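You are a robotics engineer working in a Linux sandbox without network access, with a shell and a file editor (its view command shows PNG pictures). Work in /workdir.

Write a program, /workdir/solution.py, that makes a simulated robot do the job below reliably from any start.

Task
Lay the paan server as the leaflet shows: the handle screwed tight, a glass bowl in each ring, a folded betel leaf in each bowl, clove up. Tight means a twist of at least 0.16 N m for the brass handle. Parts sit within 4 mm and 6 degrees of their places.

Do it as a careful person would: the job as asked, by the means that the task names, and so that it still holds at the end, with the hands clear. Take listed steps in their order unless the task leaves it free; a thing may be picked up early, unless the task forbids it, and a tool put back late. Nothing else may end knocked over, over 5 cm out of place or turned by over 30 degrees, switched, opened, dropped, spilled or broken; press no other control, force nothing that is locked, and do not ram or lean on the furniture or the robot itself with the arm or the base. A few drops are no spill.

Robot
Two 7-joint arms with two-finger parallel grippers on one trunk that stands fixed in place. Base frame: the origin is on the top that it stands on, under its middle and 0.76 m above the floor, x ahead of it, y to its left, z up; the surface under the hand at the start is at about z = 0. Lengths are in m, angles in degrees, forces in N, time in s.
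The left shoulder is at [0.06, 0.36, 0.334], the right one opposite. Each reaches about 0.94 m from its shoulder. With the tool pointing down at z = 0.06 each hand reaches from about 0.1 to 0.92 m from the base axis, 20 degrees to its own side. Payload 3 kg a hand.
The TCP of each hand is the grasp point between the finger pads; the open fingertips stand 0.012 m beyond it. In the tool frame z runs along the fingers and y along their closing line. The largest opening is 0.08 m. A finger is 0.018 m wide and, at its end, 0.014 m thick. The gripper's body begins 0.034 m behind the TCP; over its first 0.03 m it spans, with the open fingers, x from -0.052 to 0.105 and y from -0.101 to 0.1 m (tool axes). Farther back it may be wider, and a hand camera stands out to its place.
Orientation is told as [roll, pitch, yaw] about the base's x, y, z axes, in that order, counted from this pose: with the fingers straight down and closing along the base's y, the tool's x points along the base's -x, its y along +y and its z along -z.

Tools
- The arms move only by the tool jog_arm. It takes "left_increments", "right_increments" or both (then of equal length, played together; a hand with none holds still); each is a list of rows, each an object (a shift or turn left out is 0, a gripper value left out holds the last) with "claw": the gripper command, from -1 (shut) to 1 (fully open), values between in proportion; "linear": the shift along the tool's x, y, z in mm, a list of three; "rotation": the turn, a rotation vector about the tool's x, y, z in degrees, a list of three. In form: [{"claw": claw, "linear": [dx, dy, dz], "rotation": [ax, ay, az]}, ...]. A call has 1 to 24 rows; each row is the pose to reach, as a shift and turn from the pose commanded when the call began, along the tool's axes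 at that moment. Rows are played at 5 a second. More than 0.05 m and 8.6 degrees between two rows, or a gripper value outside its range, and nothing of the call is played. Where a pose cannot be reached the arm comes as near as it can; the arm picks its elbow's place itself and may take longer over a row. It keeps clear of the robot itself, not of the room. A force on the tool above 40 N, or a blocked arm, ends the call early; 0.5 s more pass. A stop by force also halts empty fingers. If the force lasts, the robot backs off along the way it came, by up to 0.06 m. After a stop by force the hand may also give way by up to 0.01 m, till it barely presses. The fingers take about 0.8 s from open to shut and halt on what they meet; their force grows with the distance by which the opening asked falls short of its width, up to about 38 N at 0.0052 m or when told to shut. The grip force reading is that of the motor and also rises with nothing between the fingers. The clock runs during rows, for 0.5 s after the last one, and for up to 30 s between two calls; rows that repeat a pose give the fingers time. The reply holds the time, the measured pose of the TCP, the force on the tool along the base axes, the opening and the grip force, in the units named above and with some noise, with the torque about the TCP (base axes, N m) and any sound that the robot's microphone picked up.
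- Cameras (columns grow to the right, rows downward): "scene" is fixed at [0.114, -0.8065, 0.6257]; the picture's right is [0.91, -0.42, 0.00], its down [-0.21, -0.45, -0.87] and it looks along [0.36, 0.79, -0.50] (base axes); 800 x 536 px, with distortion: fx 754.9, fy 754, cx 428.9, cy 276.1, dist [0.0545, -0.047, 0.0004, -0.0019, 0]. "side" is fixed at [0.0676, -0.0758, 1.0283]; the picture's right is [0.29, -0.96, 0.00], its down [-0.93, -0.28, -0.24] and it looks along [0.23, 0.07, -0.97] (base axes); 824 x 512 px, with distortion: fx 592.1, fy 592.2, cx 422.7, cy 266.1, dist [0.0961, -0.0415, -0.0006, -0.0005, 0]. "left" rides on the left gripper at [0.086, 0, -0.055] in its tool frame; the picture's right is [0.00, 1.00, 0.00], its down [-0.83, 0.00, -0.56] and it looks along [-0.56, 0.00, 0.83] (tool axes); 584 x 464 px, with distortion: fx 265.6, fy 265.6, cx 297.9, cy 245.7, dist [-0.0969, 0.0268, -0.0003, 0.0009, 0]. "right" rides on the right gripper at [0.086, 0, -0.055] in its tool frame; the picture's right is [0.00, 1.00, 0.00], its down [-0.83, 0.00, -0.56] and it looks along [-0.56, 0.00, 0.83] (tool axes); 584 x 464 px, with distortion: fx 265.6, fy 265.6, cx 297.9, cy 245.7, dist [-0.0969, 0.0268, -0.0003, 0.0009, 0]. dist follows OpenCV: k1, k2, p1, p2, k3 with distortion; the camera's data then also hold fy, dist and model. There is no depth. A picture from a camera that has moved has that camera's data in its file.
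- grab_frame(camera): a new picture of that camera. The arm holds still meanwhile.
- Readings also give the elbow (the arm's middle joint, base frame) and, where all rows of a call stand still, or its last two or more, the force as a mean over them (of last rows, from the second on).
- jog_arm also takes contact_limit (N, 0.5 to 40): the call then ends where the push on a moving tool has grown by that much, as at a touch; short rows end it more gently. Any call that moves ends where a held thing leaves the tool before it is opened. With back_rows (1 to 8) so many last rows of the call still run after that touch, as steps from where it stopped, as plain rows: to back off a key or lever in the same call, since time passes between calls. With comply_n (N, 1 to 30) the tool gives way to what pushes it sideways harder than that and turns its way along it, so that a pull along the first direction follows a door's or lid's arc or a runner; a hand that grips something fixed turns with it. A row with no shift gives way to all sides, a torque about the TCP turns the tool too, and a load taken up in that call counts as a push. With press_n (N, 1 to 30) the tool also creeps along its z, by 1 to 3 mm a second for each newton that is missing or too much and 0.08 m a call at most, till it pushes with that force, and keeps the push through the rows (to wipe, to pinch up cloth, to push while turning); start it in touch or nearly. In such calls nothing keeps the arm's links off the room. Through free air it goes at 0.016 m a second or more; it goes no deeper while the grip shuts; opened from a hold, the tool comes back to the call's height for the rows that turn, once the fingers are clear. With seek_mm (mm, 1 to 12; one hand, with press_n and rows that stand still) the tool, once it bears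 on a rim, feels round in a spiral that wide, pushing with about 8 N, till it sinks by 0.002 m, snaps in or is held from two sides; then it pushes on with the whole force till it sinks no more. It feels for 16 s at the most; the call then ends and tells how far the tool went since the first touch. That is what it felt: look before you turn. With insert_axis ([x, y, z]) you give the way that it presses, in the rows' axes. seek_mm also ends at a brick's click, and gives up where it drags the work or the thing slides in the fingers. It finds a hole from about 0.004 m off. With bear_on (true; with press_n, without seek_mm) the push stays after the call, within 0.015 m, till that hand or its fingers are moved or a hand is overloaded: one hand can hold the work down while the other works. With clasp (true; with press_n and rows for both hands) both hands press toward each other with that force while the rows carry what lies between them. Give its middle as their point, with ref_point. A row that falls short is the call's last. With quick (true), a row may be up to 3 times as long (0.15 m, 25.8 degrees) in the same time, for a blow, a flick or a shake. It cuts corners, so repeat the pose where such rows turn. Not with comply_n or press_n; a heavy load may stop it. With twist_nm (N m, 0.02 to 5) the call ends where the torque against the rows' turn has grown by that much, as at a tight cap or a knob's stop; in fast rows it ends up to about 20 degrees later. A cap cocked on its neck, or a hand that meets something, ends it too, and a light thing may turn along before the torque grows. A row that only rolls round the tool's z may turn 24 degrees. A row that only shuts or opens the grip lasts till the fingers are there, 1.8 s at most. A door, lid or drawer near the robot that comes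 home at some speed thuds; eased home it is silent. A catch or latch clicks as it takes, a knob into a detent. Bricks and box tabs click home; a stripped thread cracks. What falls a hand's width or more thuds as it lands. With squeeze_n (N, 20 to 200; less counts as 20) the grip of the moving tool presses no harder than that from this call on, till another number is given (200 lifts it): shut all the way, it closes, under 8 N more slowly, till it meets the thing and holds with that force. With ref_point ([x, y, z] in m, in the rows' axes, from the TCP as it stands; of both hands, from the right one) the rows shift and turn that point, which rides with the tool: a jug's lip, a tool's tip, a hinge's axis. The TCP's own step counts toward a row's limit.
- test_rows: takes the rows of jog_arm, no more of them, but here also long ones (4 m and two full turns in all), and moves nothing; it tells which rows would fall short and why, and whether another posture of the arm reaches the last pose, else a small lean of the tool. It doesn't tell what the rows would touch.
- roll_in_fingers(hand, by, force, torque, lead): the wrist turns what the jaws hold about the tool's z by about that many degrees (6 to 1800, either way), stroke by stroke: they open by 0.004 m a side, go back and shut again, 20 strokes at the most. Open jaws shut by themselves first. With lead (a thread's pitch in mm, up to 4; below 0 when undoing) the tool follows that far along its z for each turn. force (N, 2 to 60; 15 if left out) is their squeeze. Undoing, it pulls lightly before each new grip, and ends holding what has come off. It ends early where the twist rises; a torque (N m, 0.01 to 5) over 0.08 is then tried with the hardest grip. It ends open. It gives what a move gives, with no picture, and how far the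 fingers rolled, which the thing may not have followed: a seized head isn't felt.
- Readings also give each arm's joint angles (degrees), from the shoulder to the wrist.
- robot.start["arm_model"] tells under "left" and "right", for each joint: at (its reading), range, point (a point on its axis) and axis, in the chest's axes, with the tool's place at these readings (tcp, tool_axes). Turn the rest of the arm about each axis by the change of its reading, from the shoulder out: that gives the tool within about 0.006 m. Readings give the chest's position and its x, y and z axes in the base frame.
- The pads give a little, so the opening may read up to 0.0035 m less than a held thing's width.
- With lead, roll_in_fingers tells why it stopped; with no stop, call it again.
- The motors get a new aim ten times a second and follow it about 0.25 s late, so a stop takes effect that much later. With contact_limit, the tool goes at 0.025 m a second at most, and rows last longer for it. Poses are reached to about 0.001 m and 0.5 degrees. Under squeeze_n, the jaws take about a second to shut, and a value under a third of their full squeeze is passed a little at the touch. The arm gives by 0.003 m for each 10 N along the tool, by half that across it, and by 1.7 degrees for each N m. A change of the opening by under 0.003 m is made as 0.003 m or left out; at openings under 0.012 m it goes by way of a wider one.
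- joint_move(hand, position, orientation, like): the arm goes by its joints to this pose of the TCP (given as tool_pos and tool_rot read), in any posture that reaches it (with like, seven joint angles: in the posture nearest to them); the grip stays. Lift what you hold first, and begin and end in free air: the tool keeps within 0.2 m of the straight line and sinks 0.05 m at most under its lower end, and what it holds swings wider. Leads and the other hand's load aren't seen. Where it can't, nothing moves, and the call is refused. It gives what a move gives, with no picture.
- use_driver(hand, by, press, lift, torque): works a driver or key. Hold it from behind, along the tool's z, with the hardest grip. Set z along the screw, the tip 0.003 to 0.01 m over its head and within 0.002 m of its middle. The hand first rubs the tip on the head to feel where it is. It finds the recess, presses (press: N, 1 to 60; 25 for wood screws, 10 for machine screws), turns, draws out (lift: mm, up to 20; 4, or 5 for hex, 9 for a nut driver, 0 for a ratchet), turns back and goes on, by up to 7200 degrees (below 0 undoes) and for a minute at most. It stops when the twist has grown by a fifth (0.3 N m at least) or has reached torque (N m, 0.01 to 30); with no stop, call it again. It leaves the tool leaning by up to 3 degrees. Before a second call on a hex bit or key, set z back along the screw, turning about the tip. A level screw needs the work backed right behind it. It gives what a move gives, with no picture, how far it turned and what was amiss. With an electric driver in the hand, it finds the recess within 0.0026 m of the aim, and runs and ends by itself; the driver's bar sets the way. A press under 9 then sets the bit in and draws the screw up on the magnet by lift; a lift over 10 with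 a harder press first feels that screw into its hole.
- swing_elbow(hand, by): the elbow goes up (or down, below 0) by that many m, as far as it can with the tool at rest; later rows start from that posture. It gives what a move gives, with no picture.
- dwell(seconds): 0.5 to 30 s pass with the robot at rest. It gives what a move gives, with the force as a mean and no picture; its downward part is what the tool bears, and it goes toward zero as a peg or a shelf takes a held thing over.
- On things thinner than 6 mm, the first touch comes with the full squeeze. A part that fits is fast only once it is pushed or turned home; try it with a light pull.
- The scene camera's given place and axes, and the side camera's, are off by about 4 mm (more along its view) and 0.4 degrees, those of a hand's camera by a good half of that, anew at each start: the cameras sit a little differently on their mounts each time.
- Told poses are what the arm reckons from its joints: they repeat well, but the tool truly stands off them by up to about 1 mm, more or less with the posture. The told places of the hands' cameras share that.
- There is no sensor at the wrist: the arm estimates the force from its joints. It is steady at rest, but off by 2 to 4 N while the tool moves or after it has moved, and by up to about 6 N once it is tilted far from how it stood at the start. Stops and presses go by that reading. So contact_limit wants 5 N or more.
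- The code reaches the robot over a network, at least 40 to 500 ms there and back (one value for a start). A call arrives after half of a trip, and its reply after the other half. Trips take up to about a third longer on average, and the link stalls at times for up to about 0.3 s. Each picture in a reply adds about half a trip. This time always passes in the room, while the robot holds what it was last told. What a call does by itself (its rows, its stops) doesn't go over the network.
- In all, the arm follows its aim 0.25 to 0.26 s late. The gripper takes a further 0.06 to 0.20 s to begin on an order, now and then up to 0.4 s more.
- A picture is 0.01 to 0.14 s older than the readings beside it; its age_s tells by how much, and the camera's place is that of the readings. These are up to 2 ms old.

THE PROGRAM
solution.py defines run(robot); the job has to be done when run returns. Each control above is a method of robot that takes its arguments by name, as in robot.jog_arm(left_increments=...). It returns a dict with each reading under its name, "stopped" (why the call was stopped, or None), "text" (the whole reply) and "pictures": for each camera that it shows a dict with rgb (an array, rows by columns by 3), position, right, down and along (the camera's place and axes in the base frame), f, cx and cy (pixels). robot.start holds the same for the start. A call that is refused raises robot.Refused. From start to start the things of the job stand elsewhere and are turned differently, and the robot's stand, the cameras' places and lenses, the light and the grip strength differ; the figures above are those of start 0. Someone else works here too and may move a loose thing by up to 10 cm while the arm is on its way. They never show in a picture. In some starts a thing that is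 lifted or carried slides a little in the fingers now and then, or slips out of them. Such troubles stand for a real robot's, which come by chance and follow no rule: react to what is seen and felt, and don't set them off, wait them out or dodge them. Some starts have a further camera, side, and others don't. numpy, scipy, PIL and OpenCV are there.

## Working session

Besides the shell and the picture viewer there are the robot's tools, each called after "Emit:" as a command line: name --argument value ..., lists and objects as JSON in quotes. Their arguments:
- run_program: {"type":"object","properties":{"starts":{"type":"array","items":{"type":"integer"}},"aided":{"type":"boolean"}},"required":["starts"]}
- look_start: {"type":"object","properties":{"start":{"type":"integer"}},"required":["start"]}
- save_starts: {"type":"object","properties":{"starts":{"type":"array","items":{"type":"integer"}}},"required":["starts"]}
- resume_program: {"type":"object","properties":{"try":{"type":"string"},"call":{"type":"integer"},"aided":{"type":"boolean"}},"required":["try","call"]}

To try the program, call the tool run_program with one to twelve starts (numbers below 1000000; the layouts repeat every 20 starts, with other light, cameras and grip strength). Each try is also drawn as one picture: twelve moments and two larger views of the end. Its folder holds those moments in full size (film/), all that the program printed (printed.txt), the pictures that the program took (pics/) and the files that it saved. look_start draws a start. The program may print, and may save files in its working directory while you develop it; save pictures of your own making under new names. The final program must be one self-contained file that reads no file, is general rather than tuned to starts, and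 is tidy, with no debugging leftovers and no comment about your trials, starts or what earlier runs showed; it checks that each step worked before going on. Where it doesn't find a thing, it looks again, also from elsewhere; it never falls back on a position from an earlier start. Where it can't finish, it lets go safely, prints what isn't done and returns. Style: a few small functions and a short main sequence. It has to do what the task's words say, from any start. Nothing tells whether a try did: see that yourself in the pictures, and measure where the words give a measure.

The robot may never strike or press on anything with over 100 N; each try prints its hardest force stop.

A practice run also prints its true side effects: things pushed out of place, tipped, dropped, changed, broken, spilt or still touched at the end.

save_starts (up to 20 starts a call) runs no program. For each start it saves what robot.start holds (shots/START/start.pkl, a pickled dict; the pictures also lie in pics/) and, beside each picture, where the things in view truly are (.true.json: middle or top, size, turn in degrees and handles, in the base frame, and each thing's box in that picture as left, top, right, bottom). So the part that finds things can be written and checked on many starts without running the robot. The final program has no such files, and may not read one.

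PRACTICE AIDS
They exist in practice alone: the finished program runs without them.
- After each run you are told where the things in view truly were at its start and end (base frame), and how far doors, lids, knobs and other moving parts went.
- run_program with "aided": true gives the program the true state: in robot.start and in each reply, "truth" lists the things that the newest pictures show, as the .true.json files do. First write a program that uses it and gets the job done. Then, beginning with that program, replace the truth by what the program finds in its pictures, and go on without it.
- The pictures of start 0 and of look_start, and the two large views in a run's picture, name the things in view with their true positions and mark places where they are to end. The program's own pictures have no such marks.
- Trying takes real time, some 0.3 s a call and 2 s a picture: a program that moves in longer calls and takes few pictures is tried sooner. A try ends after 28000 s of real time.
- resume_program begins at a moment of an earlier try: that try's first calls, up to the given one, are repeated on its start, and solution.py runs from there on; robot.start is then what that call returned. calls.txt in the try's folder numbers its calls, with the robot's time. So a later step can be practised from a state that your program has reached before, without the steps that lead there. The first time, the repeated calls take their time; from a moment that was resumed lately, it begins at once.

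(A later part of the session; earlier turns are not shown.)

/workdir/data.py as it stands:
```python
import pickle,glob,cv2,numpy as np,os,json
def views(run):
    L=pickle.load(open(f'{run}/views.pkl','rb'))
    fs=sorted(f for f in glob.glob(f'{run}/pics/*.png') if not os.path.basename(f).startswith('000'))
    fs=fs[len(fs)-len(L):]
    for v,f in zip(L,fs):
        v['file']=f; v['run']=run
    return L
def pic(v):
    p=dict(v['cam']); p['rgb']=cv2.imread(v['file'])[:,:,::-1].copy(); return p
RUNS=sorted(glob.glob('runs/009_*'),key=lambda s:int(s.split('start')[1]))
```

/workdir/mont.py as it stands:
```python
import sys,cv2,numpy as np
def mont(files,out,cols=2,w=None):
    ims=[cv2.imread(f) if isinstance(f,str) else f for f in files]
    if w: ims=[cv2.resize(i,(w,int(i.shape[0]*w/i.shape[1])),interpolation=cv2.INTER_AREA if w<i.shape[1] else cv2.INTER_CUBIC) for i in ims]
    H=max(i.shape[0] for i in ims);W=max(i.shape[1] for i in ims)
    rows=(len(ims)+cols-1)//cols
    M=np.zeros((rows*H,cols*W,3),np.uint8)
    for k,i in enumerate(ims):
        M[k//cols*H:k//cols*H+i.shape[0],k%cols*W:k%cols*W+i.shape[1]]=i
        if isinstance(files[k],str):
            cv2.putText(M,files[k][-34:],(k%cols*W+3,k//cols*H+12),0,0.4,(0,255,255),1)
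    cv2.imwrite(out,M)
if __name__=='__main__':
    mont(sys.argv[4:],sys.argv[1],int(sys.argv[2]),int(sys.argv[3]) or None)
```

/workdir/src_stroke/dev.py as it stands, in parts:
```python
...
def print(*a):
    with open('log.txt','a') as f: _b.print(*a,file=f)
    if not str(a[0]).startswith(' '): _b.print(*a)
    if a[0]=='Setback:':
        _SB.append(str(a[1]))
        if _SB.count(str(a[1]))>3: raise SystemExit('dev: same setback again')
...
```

View /workdir/runs/054_start152/film.png

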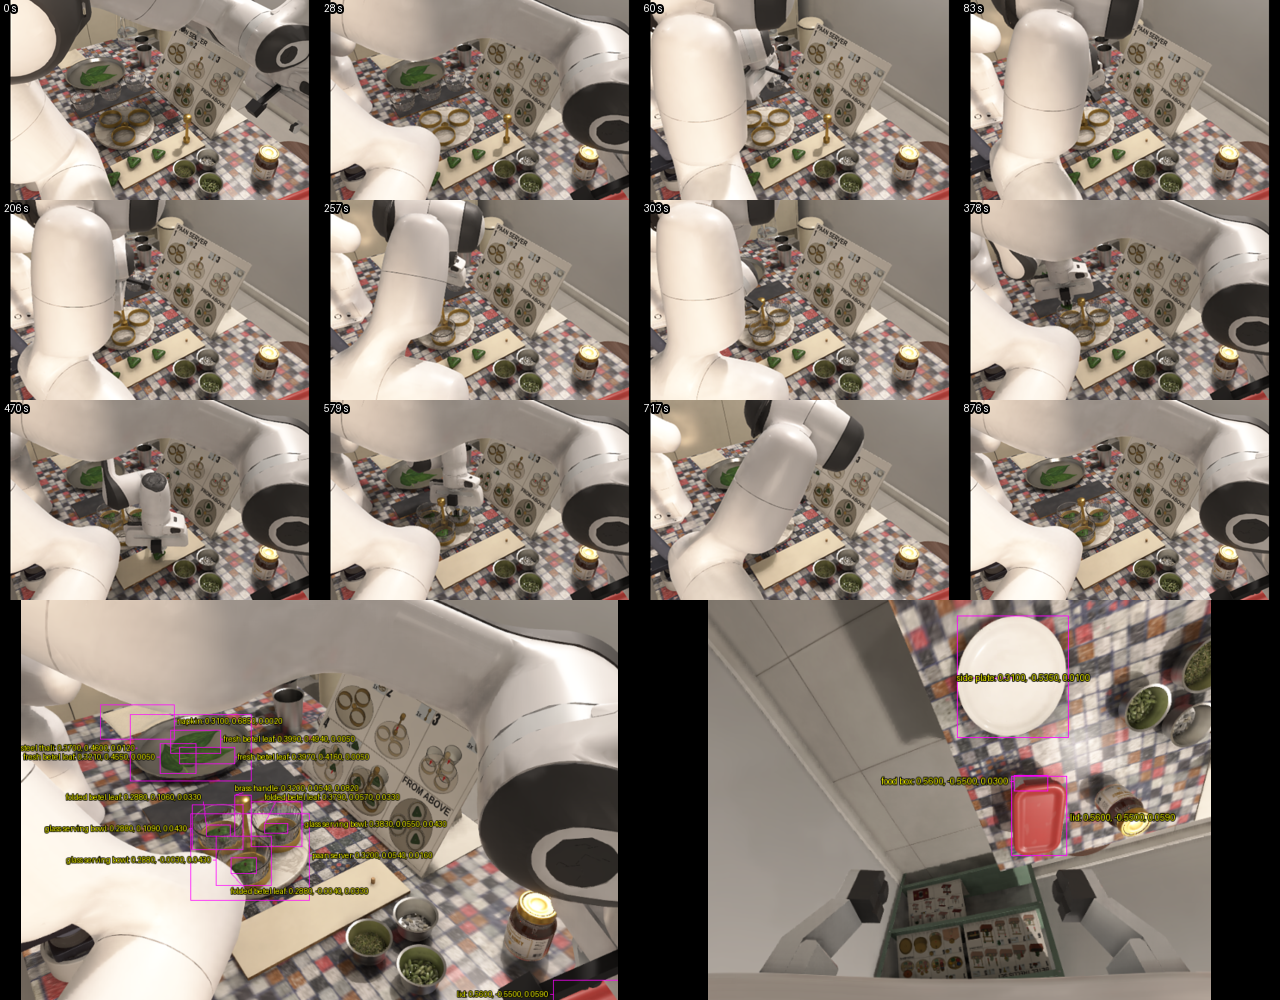

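```bash
cd /workdir && cat src/dev.py | head -120; cat > t36.py <<'E'
import sys,cv2,numpy as np,glob
r=sys.argv[1]; ims=[]
for n in sys.argv[2:]:
    f=glob.glob('runs/%s/pics/%03d_*.png'%(r,int(n)))[0]
    im=cv2.imread(f)[60:400,120:480]; im=cv2.resize(im,None,fx=1.15,fy=1.15,interpolation=cv2.INTER_CUBIC)
    cv2.putText(im,n,(3,14),0,0.5,(0,255,255)); ims.append(im)
while len(ims)%4: ims.append(ims[0]*0)
cv2.imwrite('v/m.png',np.vstack([np.hstack(ims[i:i+4]) for i in range(0,len(ims),4)]))
E
python3 t36.py 054_start152 252 256 261 271 275 285 289 294 348 351 360 364
```

```text
# ---- dev only
import pickle as _pk, time as _time
_LOG=[]
import builtins as _b
def print(*a):
    with open('log.txt','a') as f: _b.print(*a,file=f)
    if not str(a[0]).startswith(' '): _b.print(*a)
    if a[0]=='Setback:':
        _SB.append(str(a[1]))
        if _SB.count(str(a[1]))>3: raise SystemExit('dev: same setback again')
_SB=[]
class _Spy:
    def __init__(s,r): s.r=r; s.start=r.start; s.Refused=r.Refused; s.n=0; s.last=dict(r.start); s.truth=r.start.get('truth'); s.t0=_time.time()
    def __getattr__(s,name):
        f=getattr(s.r,name)
        def g(**kw):
            s.n+=1
            if s.n>1400: raise SystemExit('dev call budget')
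            r=f(**kw)
            if name=='grab_frame':
                import traceback
                h=kw['camera']; s.truth=r.get('truth')
                _LOG.append(dict(hand=h,call=s.n,clock=s.last['clock'],truth=r.get('truth'),pos=s.last.get(h+'_tool_pos'),rot=s.last.get(h+'_tool_rot'),opening=s.last.get(h+'_grip_width'),
                    tag=getattr(_Spy,'tag',None),stack=[x.name for x in traceback.extract_stack()[-7:-1]],cam={k:v for k,v in r['pictures'][h].items() if k!='rgb'}))
                _pk.dump(_LOG,open('views.pkl','wb'))
            elif name=='test_rows':
                if 'short' in r['text']: print('   test:',r['text'][:230])
            else:
                prev=s.last; s.last=r
                extra=[l for l in r['text'].split('\n') if not l.startswith(('left_','right_','chest','clock','strokes','left joints','right joints')) and 'changed by as much' not in l]
                if r.get('stopped') and name=='jog_arm':
                    extra=[]
                    h='left' if 'left_increments' in kw else 'right'; print('   stop',s.n,str(r['stopped'])[:50],'rows',len(kw[h+'_increments']),'from',prev[h+'_tool_pos'],prev[h+'_force'],'to',r[h+'_tool_pos'],r[h+'_force'],r[h+'_grip_width'],r[h+'_grasp_force'])
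                if extra: print('   call',s.n,'t',r['clock'],str(extra)[:230])
            return r
        return g
_fit=fit
_FITS=[]
def _err(shape,P,truth):
    nm={id(LEAF):'folded betel leaf',id(BOWL):'glass serving bowl',id(HANDLE):'brass handle',id(SERVER):'paan server'}[id(shape)]
    off={id(LEAF):[0.004,0,0.0125],id(BOWL):[0,0,0.027],id(HANDLE):[0,0,0.0625],id(SERVER):[0,0,0.016]}[id(shape)]
    c=[(np.linalg.norm(d:=carried(Q:=P@frame(axes=turn(k)),off)-t['centre']),d,Q,t) for t in truth or [] if t['name']==nm for k in(0,120,240)]
    o='%s %s t%.1f'%(nm.split()[-1],np.round(P[:3,3]*1000).astype(int),tilt(P))
    if c:
        _,d,Q,t=min(c,key=lambda x:x[0]+(abs(wrap(bearing(x[2][:,0])-x[3]['yaw']))/3000 if shape is LEAF else 0))
        o+=' err %s T%s'%(np.round(d*1000,1),t['tilt'])+(' y%.1f'%wrap(bearing(Q[:,0])-t['yaw']) if shape is LEAF else '')
    return o
def fit(views,shape,guess,slack,*a,**k):
    import sys
    f=_fit(views,shape,guess,slack,*a,**k)
    fr=sys._getframe(1);n=fr.f_code.co_name
    if n=='locate': n=fr.f_back.f_code.co_name
    if n not in('find_held','fit_leaf','near'): _note(n,views,shape,guess,slack,f)
    return f
_held=find_held
def find_held(view,shape,grip,slack):
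    f=_held(view,shape,grip,slack); _note('held',[view],shape,view.tool@inverse(grip),slack,f); return f
def _note(n,views,shape,guess,slack,f):
    if not n.startswith('<'):
        print(' fit',_SPY.n,n,views[-1].arm.hand[0],len(views),'m%.2f'%f.match,_err(shape,f.pose,_SPY.truth))
        _FITS.append(dict(n=_SPY.n,who=n,shape=[id(x) for x in(SERVER,HANDLE,BOWL,LEAF)].index(id(shape)),guess=guess,slack=slack,pose=f.pose,match=f.match,mount=views[-1].arm.mount,hand=views[-1].arm.hand,nv=len(views)))
        _pk.dump(_FITS,open('fits.pkl','wb'))
_sc=with_clove
def with_clove(views,leaf):
    r=_sc(views,leaf); print(' clove',_SPY.n,tilt(r)<90,'yaw %.1f'%(bearing(r[:,0])%120),_err(LEAF,r,_SPY.truth),'f%.2f'%max(abs(facing(v,leaf)) for v in views)); return r
_sl=shows_leaf
def shows_leaf(view,leaf,before):
    m=np.zeros_like(view.free);view.paint(m,carried(leaf,LEAF.pieces[0]),1);view.paint(m,carried(before,LEAF.pieces[0]),0);m*=view.free
    print(' green',_SPY.n,m.sum(),'%.2f'%((m*(view.green>0.3)).sum()/max(m.sum(),1)),_err(LEAF,leaf,_SPY.truth)); return _sl(view,leaf,before)
_read=Table.read
def _r(s,views):
    t=_time.process_time();_read(s,views);print(' survey',_SPY.n,'%.1fs'%(_time.process_time()-t),'stand %.3f'%s.stand,'cups',len(s.cups),[(p.kind.name[0],*np.round(p.pose[:3,3]*1000).astype(int).tolist(),round(tilt(p.pose))) for p in s.parts])
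Table.read=_r
_grip=Arm.grip
def _g(s,o,*a,**k):
    r=_grip(s,o,*a,**k);print(' grip',_SPY.n,s.hand[0],o,'->',s.opening,s.squeeze,np.round(s.pose[:3,3],4),_SPY.last[s.hand+'_tool_rot'],_SPY.last[s.hand+'_force']);return r
Arm.grip=_g
_take=Arm.call
def _t(s,name,**k):
    r=_take(s,name,**k)
    if name=='dwell' and s.squeeze<15: print(' dwelt',_SPY.n,s.opening,s.squeeze)
    return r
Arm.call=_t
_run=run
def run(robot):
    global _SPY
    _SPY=_Spy(robot); np.set_printoptions(suppress=True); _run(_SPY); print('END calls',_SPY.n,'pics',len(_LOG),'clock',_SPY.last['clock'],'real',round(_time.time()-_SPY.t0))
```

View /workdir/v/m.png

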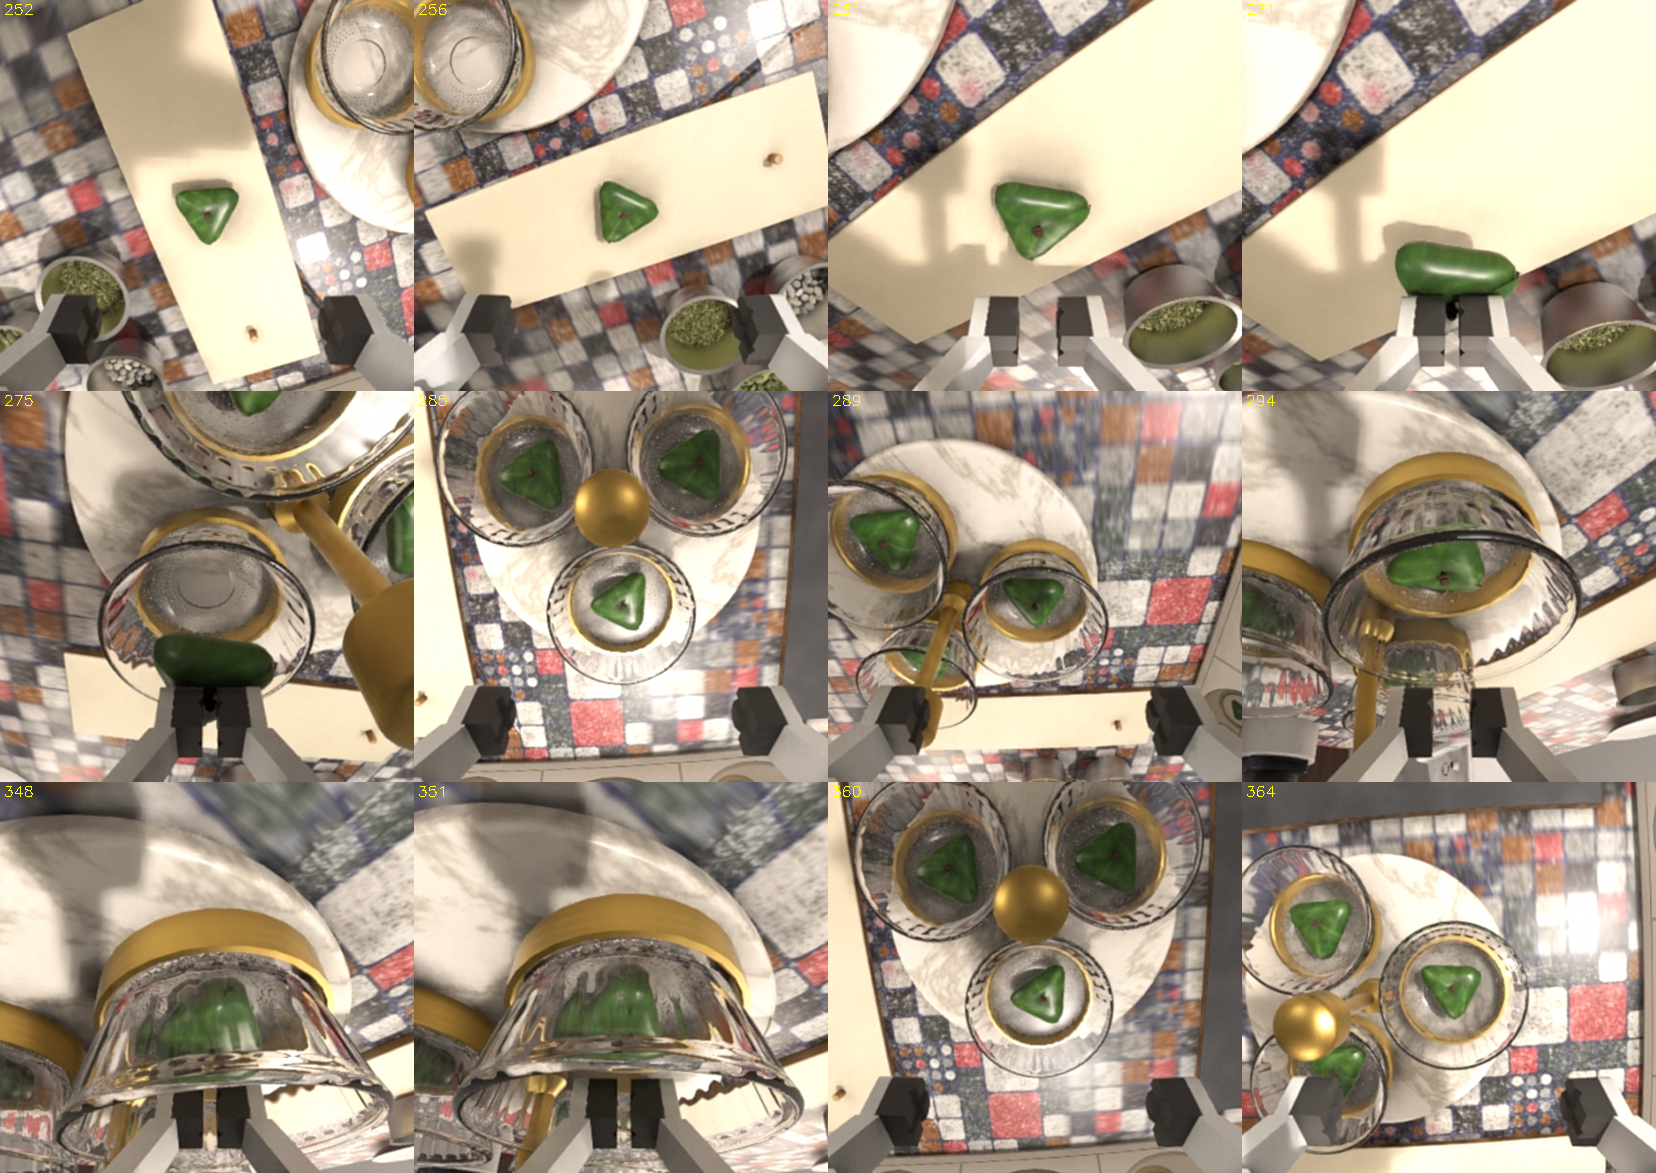

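```bash
cd /workdir && cat > probe.py <<'E'
def run(robot):
    s=robot.start
    for k,v in s.items():
        if k.startswith(('left_','right_','clock','stopped')) and 'joint' not in k and 'elbow' not in k: print(k,v)
    for t in s.get('truth') or []:
        if 'folded betel leaf'==t['name']: print(t)
E
cp probe.py solution.py
```

```text
(no output)
```

Emit:
resume_program --try "054_start152" --call 264 --aided true

```text
start 152: the program ran to its end; ended at 518 s after 0 calls; force stops 0; side effects: server paan1 broken; picture: runs/055_start152/film.png
truly, at the start (base frame, m): paan server middle [0.32, 0.054, 0.016], turned -89.0 degrees; glass serving bowl middle [0.237, 0.25, 0.035], turned -90.0 degrees; folded betel leaf middle [0.181, -0.143, 0.015], turned -122.0 degrees; glass serving bowl middle [0.355, 0.25, 0.035], turned -50.0 degrees; folded betel leaf middle [0.264, -0.117, 0.02], turned 109.0 degrees; glass serving bowl middle [0.473, 0.25, 0.035], turned -10.0 degrees; folded betel leaf middle [0.347, -0.141, 0.02], turned -135.0 degrees; brass handle middle [0.47, -0.138, 0.071], turned -90.0 degrees; leaflet middle [0.645, 0.036, 0.133], turned -89.0 degrees; lid middle [0.6, -0.38, 0.093], turned -102.0 degrees; lid middle [0.56, -0.55, 0.059], turned -12.0 degrees; honey jar middle [0.6, -0.38, 0.048], turned -102.0 degrees; food box middle [0.56, -0.55, 0.03], turned -12.0 degrees; steel cup of cardamom pods middle [0.415, -0.335, 0.02], turned -90.0 degrees; glass bowl middle [0.688, 0.312, 0.027], turned 0.0 degrees; folded betel leaf piece middle [0.683, 0.312, 0.011], its own corners [[0.676, 0.299, 0.011], [0.676, 0.3, 0.014], [0.696, 0.324, 0.017], [0.699, 0.324, 0.016]], 51% lying open
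truly, at the end (base frame, m): paan server middle [0.32, 0.054, 0.016], turned -89.0 degrees; glass serving bowl middle [0.288, -0.003, 0.043], turned -135.0 degrees; folded betel leaf middle [0.288, 0.106, 0.033], turned -88.0 degrees; glass serving bowl middle [0.382, 0.054, 0.043], turned -63.0 degrees; folded betel leaf middle [0.378, 0.058, 0.033], turned 149.0 degrees; glass serving bowl middle [0.288, 0.109, 0.043], turned 5.0 degrees; folded betel leaf middle [0.288, -0.004, 0.033], turned -89.0 degrees; brass handle middle [0.32, 0.054, 0.082], turned -58.0 degrees; leaf board middle [0.355, -0.138, 0.01], turned -90.0 degrees; bowl board middle [0.355, 0.25, 0.004], turned -90.0 degrees; leaflet middle [0.645, 0.036, 0.133], turned -89.0 degrees; steel cup of fennel seeds middle [0.38, -0.25, 0.02], turned -90.0 degrees; steel cup of rock sugar middle [0.47, -0.255, 0.02], turned -90.0 degrees; side plate middle [0.31, -0.535, 0.01], turned -90.0 degrees; fresh betel leaf middle [0.397, 0.416, 0.005], its own corners [[0.359, 0.455, 0.005], [0.345, 0.406, 0.006], [0.402, 0.39, 0.005], [0.416, 0.437, 0.004]], 100% lying open; lid middle [0.56, -0.55, 0.059], turned -12.0 degrees
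stopped None
clock 517.5
left_tool_pos [0.3767, 0.053, 0.0558]
left_tool_rot [3.9, -16.9, -137.3]
left_force [0.0, 0.7, 2.3]
left_torque [-0.1, 0.05, 0.04]
left_grip_width 0.0129
left_grasp_force 0.0
right_tool_pos [0.34, -0.6202, 0.3597]
right_tool_rot [0.1, -0.1, -19.8]
right_force [0.2, 0.5, 0.5]
right_torque [0.04, 0.13, -0.02]
right_grip_width 0.0794
right_grasp_force 0.0
{'name': 'folded betel leaf', 'centre': [0.288, 0.106, 0.033], 'size': [0.042, 0.044, 0.025], 'yaw': -88.0, 'tilt': 0, 'foot_top_z': [0.021, 0.046]}
{'name': 'folded betel leaf', 'centre': [0.378, 0.058, 0.033], 'size': [0.042, 0.044, 0.025], 'yaw': 149.0, 'tilt': 0, 'foot_top_z': [0.021, 0.046]}
{'name': 'folded betel leaf', 'centre': [0.288, -0.004, 0.033], 'size': [0.042, 0.044, 0.025], 'yaw': -89.0, 'tilt': 0, 'foot_top_z': [0.021, 0.046]}
```

Emit:
resume_program --try "054_start152" --call 311 --aided true

```text
start 152: the program ran to its end; ended at 580 s after 0 calls; force stops 0; side effects: server paan1 broken; picture: runs/056_start152/film.png
truly, at the start (base frame, m): paan server middle [0.32, 0.054, 0.016], turned -89.0 degrees; glass serving bowl middle [0.237, 0.25, 0.035], turned -90.0 degrees; folded betel leaf middle [0.181, -0.143, 0.015], turned -122.0 degrees; glass serving bowl middle [0.355, 0.25, 0.035], turned -50.0 degrees; folded betel leaf middle [0.264, -0.117, 0.02], turned 109.0 degrees; glass serving bowl middle [0.473, 0.25, 0.035], turned -10.0 degrees; folded betel leaf middle [0.347, -0.141, 0.02], turned -135.0 degrees; brass handle middle [0.47, -0.138, 0.071], turned -90.0 degrees; leaflet middle [0.645, 0.036, 0.133], turned -89.0 degrees; lid middle [0.6, -0.38, 0.093], turned -102.0 degrees; lid middle [0.56, -0.55, 0.059], turned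 -12.0 degrees; honey jar middle [0.6, -0.38, 0.048], turned -102.0 degrees; food box middle [0.56, -0.55, 0.03], turned -12.0 degrees; steel cup of cardamom pods middle [0.415, -0.335, 0.02], turned -90.0 degrees; glass bowl middle [0.688, 0.312, 0.027], turned 0.0 degrees; folded betel leaf piece middle [0.683, 0.312, 0.011], its own corners [[0.676, 0.299, 0.011], [0.676, 0.3, 0.014], [0.696, 0.324, 0.017], [0.699, 0.324, 0.016]], 51% lying open
truly, at the end (base frame, m): paan server middle [0.32, 0.054, 0.016], turned -89.0 degrees; glass serving bowl middle [0.288, -0.003, 0.043], turned -135.0 degrees; folded betel leaf middle [0.288, 0.106, 0.033], turned -88.0 degrees; glass serving bowl middle [0.382, 0.054, 0.043], turned -63.0 degrees; folded betel leaf middle [0.378, 0.06, 0.033], turned 149.0 degrees; glass serving bowl middle [0.288, 0.109, 0.043], turned 5.0 degrees; folded betel leaf middle [0.288, -0.004, 0.033], turned -89.0 degrees; brass handle middle [0.32, 0.054, 0.082], turned -58.0 degrees; leaf board middle [0.355, -0.138, 0.01], turned -90.0 degrees; bowl board middle [0.355, 0.25, 0.004], turned -90.0 degrees; leaflet middle [0.645, 0.036, 0.133], turned -89.0 degrees; steel cup of fennel seeds middle [0.38, -0.25, 0.02], turned -90.0 degrees; steel cup of rock sugar middle [0.47, -0.255, 0.02], turned -90.0 degrees; side plate middle [0.31, -0.535, 0.01], turned -90.0 degrees; fresh betel leaf middle [0.397, 0.416, 0.005], its own corners [[0.359, 0.455, 0.005], [0.345, 0.406, 0.006], [0.402, 0.39, 0.005], [0.416, 0.437, 0.004]], 100% lying open; lid middle [0.56, -0.55, 0.059], turned -12.0 degrees
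stopped None
clock 580.2
left_tool_pos [0.3765, 0.0532, 0.0554]
left_tool_rot [4.1, -17.4, -137.4]
left_force [-0.6, 1.0, 0.2]
left_mean force [-0.62, 0.94, 0.27]
left_torque [-0.24, -0.12, 0.01]
left_grip_width 0.0046
left_grasp_force 0.0
right_tool_pos [0.3401, -0.6201, 0.36]
right_tool_rot [0.1, -0.1, -19.8]
right_force [0.2, 0.5, 0.6]
right_mean force [0.23, 0.59, 0.64]
right_torque [0.03, 0.13, -0.01]
right_grip_width 0.0794
right_grasp_force 0.1
{'name': 'folded betel leaf', 'centre': [0.288, 0.106, 0.033], 'size': [0.042, 0.044, 0.025], 'yaw': -88.0, 'tilt': 0, 'foot_top_z': [0.021, 0.046]}
{'name': 'folded betel leaf', 'centre': [0.378, 0.06, 0.033], 'size': [0.042, 0.044, 0.025], 'yaw': 149.0, 'tilt': 0, 'foot_top_z': [0.021, 0.046]}
{'name': 'folded betel leaf', 'centre': [0.288, -0.004, 0.033], 'size': [0.042, 0.044, 0.025], 'yaw': -89.0, 'tilt': 0, 'foot_top_z': [0.021, 0.046]}
```

```bash
cd /workdir && cp sol_053.py solution.py
```

```text
(no output)
```

```bash
cd /workdir && cp probe.py solution.py
```

```text
(no output)
```

Emit:
resume_program --try "054_start152" --call 263 --aided true

```text
start 152: the program ran to its end; ended at 515 s after 0 calls; force stops 0; side effects: server paan1 broken; picture: runs/057_start152/film.png
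truly, at the start (base frame, m): paan server middle [0.32, 0.054, 0.016], turned -89.0 degrees; glass serving bowl middle [0.237, 0.25, 0.035], turned -90.0 degrees; folded betel leaf middle [0.181, -0.143, 0.015], turned -122.0 degrees; glass serving bowl middle [0.355, 0.25, 0.035], turned -50.0 degrees; folded betel leaf middle [0.264, -0.117, 0.02], turned 109.0 degrees; glass serving bowl middle [0.473, 0.25, 0.035], turned -10.0 degrees; folded betel leaf middle [0.347, -0.141, 0.02], turned -135.0 degrees; brass handle middle [0.47, -0.138, 0.071], turned -90.0 degrees; leaflet middle [0.645, 0.036, 0.133], turned -89.0 degrees; lid middle [0.6, -0.38, 0.093], turned -102.0 degrees; lid middle [0.56, -0.55, 0.059], turned -12.0 degrees; honey jar middle [0.6, -0.38, 0.048], turned -102.0 degrees; food box middle [0.56, -0.55, 0.03], turned -12.0 degrees; steel cup of cardamom pods middle [0.415, -0.335, 0.02], turned -90.0 degrees; glass bowl middle [0.688, 0.312, 0.027], turned 0.0 degrees; folded betel leaf piece middle [0.683, 0.312, 0.011], its own corners [[0.676, 0.299, 0.011], [0.676, 0.3, 0.014], [0.696, 0.324, 0.017], [0.699, 0.324, 0.016]], 51% lying open
truly, at the end (base frame, m): paan server middle [0.32, 0.054, 0.016], turned -89.0 degrees; glass serving bowl middle [0.288, -0.003, 0.043], turned -135.0 degrees; folded betel leaf middle [0.288, 0.106, 0.033], turned -88.0 degrees; glass serving bowl middle [0.382, 0.054, 0.043], turned -63.0 degrees; folded betel leaf middle [0.378, 0.058, 0.033], turned 149.0 degrees; glass serving bowl middle [0.288, 0.109, 0.043], turned 5.0 degrees; folded betel leaf middle [0.288, -0.004, 0.033], turned -89.0 degrees; brass handle middle [0.32, 0.054, 0.082], turned -58.0 degrees; leaf board middle [0.355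, -0.138, 0.01], turned -90.0 degrees; bowl board middle [0.355, 0.25, 0.004], turned -90.0 degrees; leaflet middle [0.645, 0.036, 0.133], turned -89.0 degrees; steel cup of fennel seeds middle [0.38, -0.25, 0.02], turned -90.0 degrees; steel cup of rock sugar middle [0.47, -0.255, 0.02], turned -90.0 degrees; side plate middle [0.31, -0.535, 0.01], turned -90.0 degrees; fresh betel leaf middle [0.397, 0.416, 0.005], its own corners [[0.359, 0.455, 0.005], [0.345, 0.406, 0.006], [0.402, 0.39, 0.005], [0.416, 0.437, 0.004]], 100% lying open; lid middle [0.56, -0.55, 0.059], turned -12.0 degrees
stopped None
clock 515.2
left_tool_pos [0.3768, 0.0539, 0.0852]
left_tool_rot [3.9, -16.9, -137.2]
left_force [-1.1, 0.1, 2.1]
left_torque [-0.07, -0.12, 0.15]
left_grip_width 0.0129
left_grasp_force 0.0
right_tool_pos [0.34, -0.6202, 0.3597]
right_tool_rot [0.1, -0.1, -19.8]
right_force [0.2, 0.5, 0.5]
right_torque [0.03, 0.14, -0.01]
right_grip_width 0.0794
right_grasp_force 0.0
{'name': 'folded betel leaf', 'centre': [0.288, 0.106, 0.033], 'size': [0.042, 0.044, 0.025], 'yaw': -88.0, 'tilt': 0, 'foot_top_z': [0.021, 0.046]}
{'name': 'folded betel leaf', 'centre': [0.378, 0.058, 0.033], 'size': [0.042, 0.044, 0.025], 'yaw': 149.0, 'tilt': 0, 'foot_top_z': [0.021, 0.046]}
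{'name': 'folded betel leaf', 'centre': [0.288, -0.004, 0.033], 'size': [0.042, 0.044, 0.025], 'yaw': -89.0, 'tilt': 0, 'foot_top_z': [0.021, 0.046]}
```

```bash
cd /workdir && cp sol_053.py solution.py; cat off.py; cat runs/054_start152/pics/285_left.json
```

```text
# offline harness
import sys,types,os
from data import *
from mont import mont
for _f in ('a_geo','a_shape','b_view','b_see'):
    if os.path.exists(f'src/{_f}.py'): exec(compile(open(f'src/{_f}.py').read(),f'src/{_f}.py','exec'),globals())
_arms={}
class FakeArm:
    def __init__(s,hand): s.mount=np.eye(4); s.hand=hand
def mk(v):
    a=_arms.setdefault((v['run'],v['hand']),FakeArm(v['hand']))
    r,p,y=v['rot']; a.pose=tool(v['pos'],y,p,r); a.opening=v['opening']
    P=pic(v); w=View(P,a); w.v=v; w.bgr=P['rgb'][:,:,::-1].copy(); return w
def tr(v,name): return [t for t in v['truth'] if t['name']==name]
SERV,BOWLN,LEAFN,HANDN='paan server','glass serving bowl','folded betel leaf','brass handle'
def draw(w,shape,pose,im=None,col=(255,0,255),z=1):
    im=cv2.resize(w.bgr,None,fx=z,fy=z,interpolation=cv2.INTER_CUBIC) if im is None else im
    for p in outline(w,shape,pose)[1]: cv2.circle(im,tuple(np.rint((p+.5)*z-.5).astype(int)),1 if z>2 else 0,col,-1)
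    return im
def crop(w,im,P,half,z=1,size=320):
    c=(w.project(P)+.5)*z-.5;h=half*w.scale(np.asarray(P))*z
    M=np.array([[2*h/size,0,c[0]-h],[0,2*h/size,c[1]-h]])
    return cv2.warpAffine(im,M,(size,size),flags=cv2.INTER_LINEAR|cv2.WARP_INVERSE_MAP)
def loadcal():
    if os.path.exists('cal.pkl'):
        for k,m in pickle.load(open('cal.pkl','rb')).items(): _arms.setdefault(k,FakeArm(k[1])).mount=m
np.set_printoptions(precision=2,suppress=True,linewidth=200)
SH=None
def fits(run): return pickle.load(open(run+'/fits.pkl','rb'))
def at(run,n):
    v=[v for v in views(run) if v['call']<=n][-1]; w=mk(v)
    m=[f['mount'] for f in fits(run) if f['hand']==v['hand']]
    if m: w.arm.mount=m[-1]
    return w
SHAPES=(SERVER,HANDLE,BOWL,LEAF)
def showfit(run,n,z=1):
    w=at(run,n);f=max([f for f in fits(run) if f['n']==n],key=lambda f:f['match']);sh=SHAPES[f['shape']]
    im=cv2.resize(w.bgr,None,fx=z,fy=z,interpolation=cv2.INTER_CUBIC)
    pts,px,out,ok=(rim_edges if sh is BOWL else edges)(w,sh,f['pose'],0.0003)
    for p,o in zip(w.project(carried(f['pose'],pts)),ok): cv2.circle(im,tuple(np.rint((p+.5)*z-.5).astype(int)),1,(255,255,0) if o else (255,0,255),-1)
    cv2.putText(im,'%s %d m%.2f'%(run[5:],n,f['match']),(3,14),0,0.5,(0,255,255));return im
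for _f in ('c_arm','d_plan'): exec(compile(open(f'src/{_f}.py').read(),f'src/{_f}.py','exec'),globals())
class _R:
    start=pickle.load(open('shots/0/start.pkl','rb')); Refused=Exception
ARMS=[Arm(_R,'left'),Arm(_R,'right')]
def table(run,n):
    vs=[v for v in views(run) if v['call']<=n and v['stack'][-2]=='survey'][-4:]
    T=Table(ARMS); W=[at(run,v['call']) for v in vs]; T.read(W); T.W=W; return T
{"position": [0.3281, 0.0579, 0.2502], "right": [0.0581, 0.9983, 0.0], "down": [0.968, -0.0564, 0.2444], "along": [0.244, -0.0142, -0.9696], "f": 265.6, "cx": 297.9, "cy": 245.7, "fy": 265.6, "dist": [-0.0969, 0.0268, -0.0003, 0.0009, 0], "model": "radial", "age_s": 0.051}
```

```bash
cd /workdir && cp probe.py solution.py
```

```text
(no output)
```

Emit:
resume_program --try "054_start152" --call 209 --aided true

```text
start 152: the program ran to its end; ended at 431 s after 0 calls; force stops 0; side effects: server paan1 broken; server paan1 is still touched; picture: runs/058_start152/film.png
truly, at the start (base frame, m): paan server middle [0.32, 0.054, 0.016], turned -89.0 degrees; glass serving bowl middle [0.237, 0.25, 0.035], turned -90.0 degrees; folded betel leaf middle [0.181, -0.143, 0.015], turned -122.0 degrees; glass serving bowl middle [0.355, 0.25, 0.035], turned -50.0 degrees; folded betel leaf middle [0.264, -0.117, 0.02], turned 109.0 degrees; glass serving bowl middle [0.473, 0.25, 0.035], turned -10.0 degrees; folded betel leaf middle [0.347, -0.141, 0.02], turned -135.0 degrees; brass handle middle [0.47, -0.138, 0.071], turned -90.0 degrees; leaflet middle [0.645, 0.036, 0.133], turned -89.0 degrees; lid middle [0.6, -0.38, 0.093], turned -102.0 degrees; lid middle [0.56, -0.55, 0.059], turned -12.0 degrees; honey jar middle [0.6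, -0.38, 0.048], turned -102.0 degrees; food box middle [0.56, -0.55, 0.03], turned -12.0 degrees; steel cup of cardamom pods middle [0.415, -0.335, 0.02], turned -90.0 degrees; glass bowl middle [0.688, 0.312, 0.027], turned 0.0 degrees; folded betel leaf piece middle [0.683, 0.312, 0.011], its own corners [[0.676, 0.299, 0.011], [0.676, 0.3, 0.014], [0.696, 0.324, 0.017], [0.699, 0.324, 0.016]], 51% lying open
truly, at the end (base frame, m): paan server middle [0.32, 0.054, 0.016], turned -89.0 degrees; glass serving bowl middle [0.288, -0.003, 0.043], turned -135.0 degrees; folded betel leaf middle [0.288, 0.106, 0.033], turned -88.0 degrees; glass serving bowl middle [0.382, 0.054, 0.043], turned -63.0 degrees; folded betel leaf middle [0.263, -0.117, 0.02], turned 109.0 degrees; glass serving bowl middle [0.288, 0.109, 0.043], turned 5.0 degrees; folded betel leaf middle [0.347, -0.141, 0.02], turned -135.0 degrees; brass handle middle [0.32, 0.054, 0.082], turned -58.0 degrees; leaf board middle [0.355, -0.138, 0.01], turned -90.0 degrees; steel cup of fennel seeds middle [0.38, -0.25, 0.02], turned -90.0 degrees; steel cup of rock sugar middle [0.47, -0.255, 0.02], turned -90.0 degrees; steel cup of cardamom pods middle [0.415, -0.335, 0.02], turned -90.0 degrees; side plate middle [0.31, -0.535, 0.01], turned -90.0 degrees; lid middle [0.56, -0.55, 0.059], turned -12.0 degrees; bowl board middle [0.355, 0.25, 0.004], turned -90.0 degrees; leaflet middle [0.645, 0.036, 0.133], turned -89.0 degrees
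stopped None
clock 431.0
left_tool_pos [0.2643, -0.1219, 0.0394]
left_tool_rot [-0.3, -0.2, -80.6]
left_force [-0.9, 1.1, -1.8]
left_mean force [-0.9, 1.13, -1.96]
left_torque [-0.18, -0.17, 0.04]
left_grip_width 0.0028
left_grasp_force 18.0
right_tool_pos [0.34, -0.6202, 0.36]
right_tool_rot [0.1, -0.1, -19.8]
right_force [-0.6, 0.7, -0.5]
right_mean force [-0.63, 0.66, -0.52]
right_torque [0.02, -0.02, 0.02]
right_grip_width 0.0794
right_grasp_force 0.1
{'name': 'folded betel leaf', 'centre': [0.288, 0.106, 0.033], 'size': [0.042, 0.044, 0.025], 'yaw': -88.0, 'tilt': 0, 'foot_top_z': [0.021, 0.046]}
{'name': 'folded betel leaf', 'centre': [0.263, -0.117, 0.02], 'size': [0.042, 0.044, 0.025], 'yaw': 109.0, 'tilt': 0, 'foot_top_z': [0.008, 0.033]}
{'name': 'folded betel leaf', 'centre': [0.347, -0.141, 0.02], 'size': [0.042, 0.044, 0.025], 'yaw': -135.0, 'tilt': 0, 'foot_top_z': [0.008, 0.033]}
```

```bash
cd /workdir && cp sol_053.py solution.py; python3 t36.py 054_start152 173 178 185 198 203 211 215 221 240 243 252 256; cat runs/*/log.txt | grep -A1 "grip .* 0.004[0-9]* ->" | grep -v "^--" | awk '/grip/{o=$4; r=$6; f=$7} /dwelt/{print o, r, f, $3, $4}' | sort -k5 -n -r | head -30
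```

```text
0.0048306 0.0048 3.7 0.0048 3.7
0.0047142 0.0048 2.8 0.0047 3.5
0.0045 0.0045 2.9 0.0045 3.4
0.0045 0.0046 3.6 0.0046 3.3
0.0045 0.0043 2.1 0.0043 3.3
0.00485 0.0048 3.3 0.0046 3.2
0.00485 0.0048 3.3 0.0045 3.2
0.00485 0.0046 2.0 0.0046 3.2
0.00485 0.0047 3.1 0.0047 3.1
0.0047918 0.0046 3.2 0.0044 3.1
0.0048112 0.0047 3.7 0.0046 3.0
0.00485 0.0049 3.2 0.0046 2.9
0.0048306 0.0048 3.2 0.0045 2.9
0.0048306 0.0047 2.9 0.0047 2.9
0.0048306 0.0046 2.7 0.0046 2.9
0.0047918 0.0047 2.9 0.0045 2.9
0.0047724 0.0047 3.0 0.0047 2.9
0.00485 0.0048 2.9 0.0048 2.8
0.00485 0.0048 2.2 0.0047 2.8
0.0048306 0.0048 3.5 0.0045 2.8
0.0047918 0.0048 3.0 0.0047 2.8
0.0047918 0.0048 2.6 0.0046 2.8
0.0047724 0.0049 1.8 0.0048 2.8
0.00485 0.005 1.6 0.0053 2.7
0.00485 0.0048 3.4 0.0046 2.7
0.00485 0.0048 2.8 0.0048 2.7
0.00485 0.0047 3.1 0.0047 2.7
0.00485 0.0046 3.0 0.0046 2.7
0.0048306 0.0048 2.0 0.0046 2.7
0.0048306 0.0044 2.6 0.0044 2.7
```

View /workdir/v/m.png

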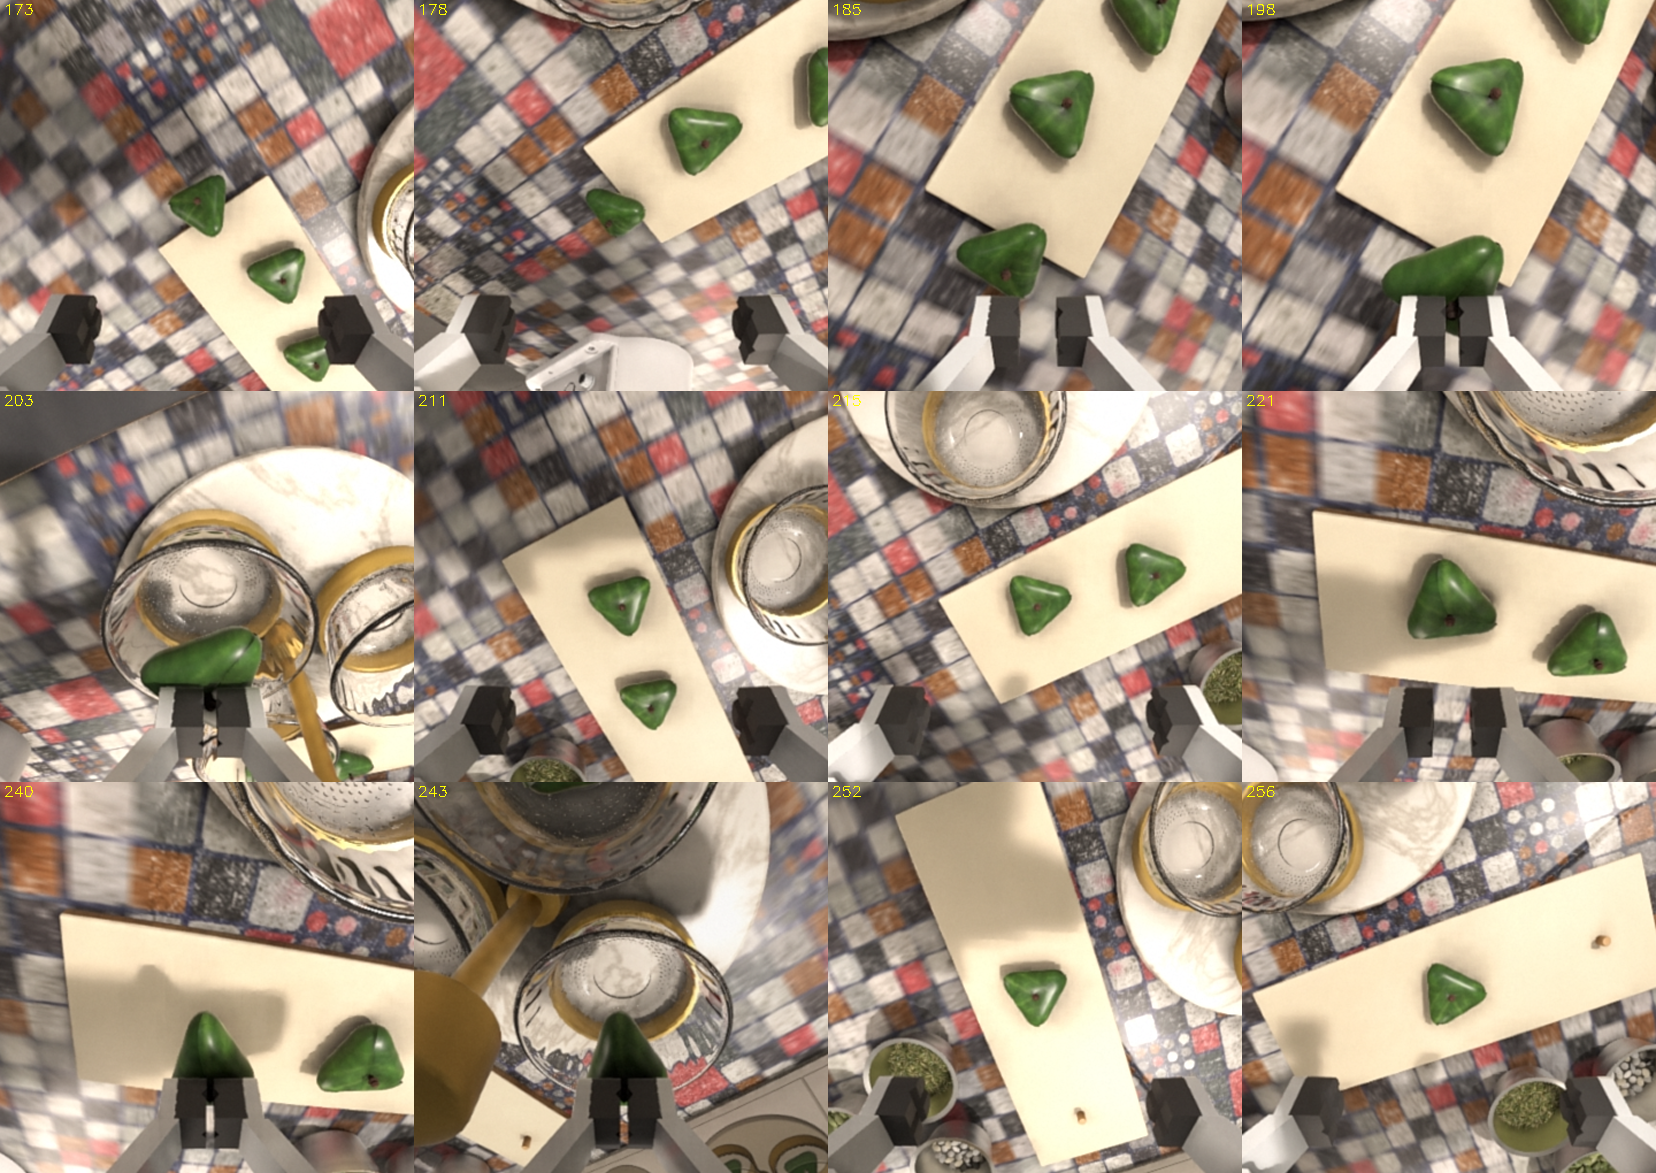

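```bash
cd /workdir && cat > probe.py <<'E'
def run(robot):
    s=robot.start
    print(s['clock'],s['left_grip_width'],s['left_grasp_force'],s['stopped']); print(s['text'][-400:])
E
cp probe.py solution.py; cat > t37.py <<'E'
import glob,re,collections,numpy as np
rows=[]
for f in glob.glob('runs/0[2-5]*/log.txt'):
    prev=None
    for l in open(f):
        m=re.match(r' grip (\d+) (\w) ([\d.]+) -> ([\d.]+) ([\d.]+)',l)
        if m:
            n,h,o,r,F=int(m[1]),m[2],float(m[3]),float(m[4]),float(m[5])
            rows.append((f,n,o,r,F,prev)); prev=(n,o,r,F)
op=[r for r in rows if abs(r[2]-0.00885)<1e-5]
print(len(op),sorted(collections.Counter(round(r[3]*1000*2)/2 for r in op).items()))
cl=[r for r in rows if 0.0044<r[2]<0.005]
first=[r for r in cl if not(r[5] and abs(r[5][1]-0.00885)<1e-5)]; again=[r for r in cl if r not in first]
for name,c in(('first',first),('again',again)):
    print(name,len(c),sorted(collections.Counter(round((r[3]-r[2])*1000*5)/5 for r in c).items()),'F',np.percentile([r[4] for r in c],[10,25,50,75,90,100]))
for lo,hi in((0,7.5),(7.5,8),(8,8.5),(8.5,9),(9,9.5),(9.5,20)):
    c=[r for r in again if lo<=r[5][2]*1000<hi]
    if c: print(lo,hi,len(c),np.percentile([(r[3]-r[2])*1000 for r in c],[0,10,50,90,100]),np.percentile([r[4] for r in c],[10,50,90,100]))
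E
python3 t37.py
```

```text
566 [(8.0, 142), (8.5, 160), (9.0, 111), (9.5, 120), (10.0, 33)]
first 413 [(-2.0, 1), (-1.4, 2), (-1.0, 3), (-0.8, 10), (-0.6, 5), (-0.4, 7), (-0.2, 33), (0.0, 60), (0.2, 110), (0.4, 68), (0.6, 41), (0.8, 36), (1.0, 35), (1.2, 2)] F [ 0.   0.1  0.9  2.   2.6 38.9]
again 566 [(-1.6, 1), (-1.4, 3), (-1.2, 2), (-1.0, 3), (-0.8, 11), (-0.6, 16), (-0.4, 20), (-0.2, 47), (0.0, 117), (0.2, 164), (0.4, 66), (0.6, 39), (0.8, 41), (1.0, 34), (1.2, 2)] F [ 0.   0.1  1.   1.8  2.5 35.4]
7.5 8 29 [-0.153   -0.11508  0.0082   0.97328  0.9888 ] [0.   1.8  2.92 3.8 ]
8 8.5 203 [-0.8172  -0.32912  0.1082   0.50044  1.0694 ] [0.  1.5 2.6 3.7]
8.5 9 99 [-1.6306  -0.43896  0.3888   0.93596  1.0694 ] [ 0.    0.2   2.24 35.4 ]
9 9.5 127 [-0.953  -0.6154  0.0888  0.4694  0.9888] [0.1  1.2  2.44 3.6 ]
9.5 20 108 [-0.9978   0.00238  0.3791   0.8888   1.1276 ] [0.   0.35 1.8  3.  ]
```

Emit:
resume_program --try "054_start152" --call 207

```text
start 152: the program ran to its end; ended at 428 s after 0 calls; force stops 0; side effects: none; picture: runs/059_start152/film.png
truly, at the start (base frame, m): paan server middle [0.32, 0.054, 0.016], turned -89.0 degrees; glass serving bowl middle [0.237, 0.25, 0.035], turned -90.0 degrees; folded betel leaf middle [0.181, -0.143, 0.015], turned -122.0 degrees; glass serving bowl middle [0.355, 0.25, 0.035], turned -50.0 degrees; folded betel leaf middle [0.264, -0.117, 0.02], turned 109.0 degrees; glass serving bowl middle [0.473, 0.25, 0.035], turned -10.0 degrees; folded betel leaf middle [0.347, -0.141, 0.02], turned -135.0 degrees; brass handle middle [0.47, -0.138, 0.071], turned -90.0 degrees; leaflet middle [0.645, 0.036, 0.133], turned -89.0 degrees; lid middle [0.6, -0.38, 0.093], turned -102.0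 degrees; lid middle [0.56, -0.55, 0.059], turned -12.0 degrees; honey jar middle [0.6, -0.38, 0.048], turned -102.0 degrees; food box middle [0.56, -0.55, 0.03], turned -12.0 degrees; steel cup of cardamom pods middle [0.415, -0.335, 0.02], turned -90.0 degrees; glass bowl middle [0.688, 0.312, 0.027], turned 0.0 degrees; folded betel leaf piece middle [0.683, 0.312, 0.011], its own corners [[0.676, 0.299, 0.011], [0.676, 0.3, 0.014], [0.696, 0.324, 0.017], [0.699, 0.324, 0.016]], 51% lying open
truly, at the end (base frame, m): paan server middle [0.32, 0.054, 0.016], turned -89.0 degrees; glass serving bowl middle [0.288, -0.003, 0.043], turned -135.0 degrees; folded betel leaf middle [0.288, 0.106, 0.033], turned -88.0 degrees; glass serving bowl middle [0.382, 0.054, 0.043], turned -63.0 degrees; folded betel leaf middle [0.263, -0.117, 0.02], turned 109.0 degrees; glass serving bowl middle [0.288, 0.109, 0.043], turned 5.0 degrees; folded betel leaf middle [0.347, -0.141, 0.02], turned -135.0 degrees; brass handle middle [0.32, 0.054, 0.082], turned -58.0 degrees; leaf board middle [0.355, -0.138, 0.01], turned -90.0 degrees; steel cup of fennel seeds middle [0.38, -0.25, 0.02], turned -90.0 degrees; steel cup of rock sugar middle [0.47, -0.255, 0.02], turned -90.0 degrees; steel cup of cardamom pods middle [0.415, -0.335, 0.02], turned -90.0 degrees; side plate middle [0.31, -0.535, 0.01], turned -90.0 degrees; lid middle [0.56, -0.55, 0.059], turned -12.0 degrees; bowl board middle [0.355, 0.25, 0.004], turned -90.0 degrees; leaflet middle [0.645, 0.036, 0.133], turned -89.0 degrees
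427.8 0.0095 0.0 None
-0.5]
right_mean force: [-0.62, 0.66, -0.5]
right_torque: [0.03, -0.01, 0.01]
right_grip_width: 0.0794
right_grasp_force: 0.1
right_joint angles: [-42.6, -30.7, -0.4, 144.7, 0.0, 65.9, -23.1]
right_elbow: [-0.0069, -0.2991, 0.648]
left joints allow a turn about the tool's z of: [240.0, -170.0]
chest position: [0.0001, -0.0002, 0.3339]
chest axes: [[1.0, 0.0, 0.0], [0.0, 1.0, 0.0], [0.0, 0.0, 1.0]]
```

```bash
cd /workdir && cp sol_053.py solution.py
```

```text
(no output)
```

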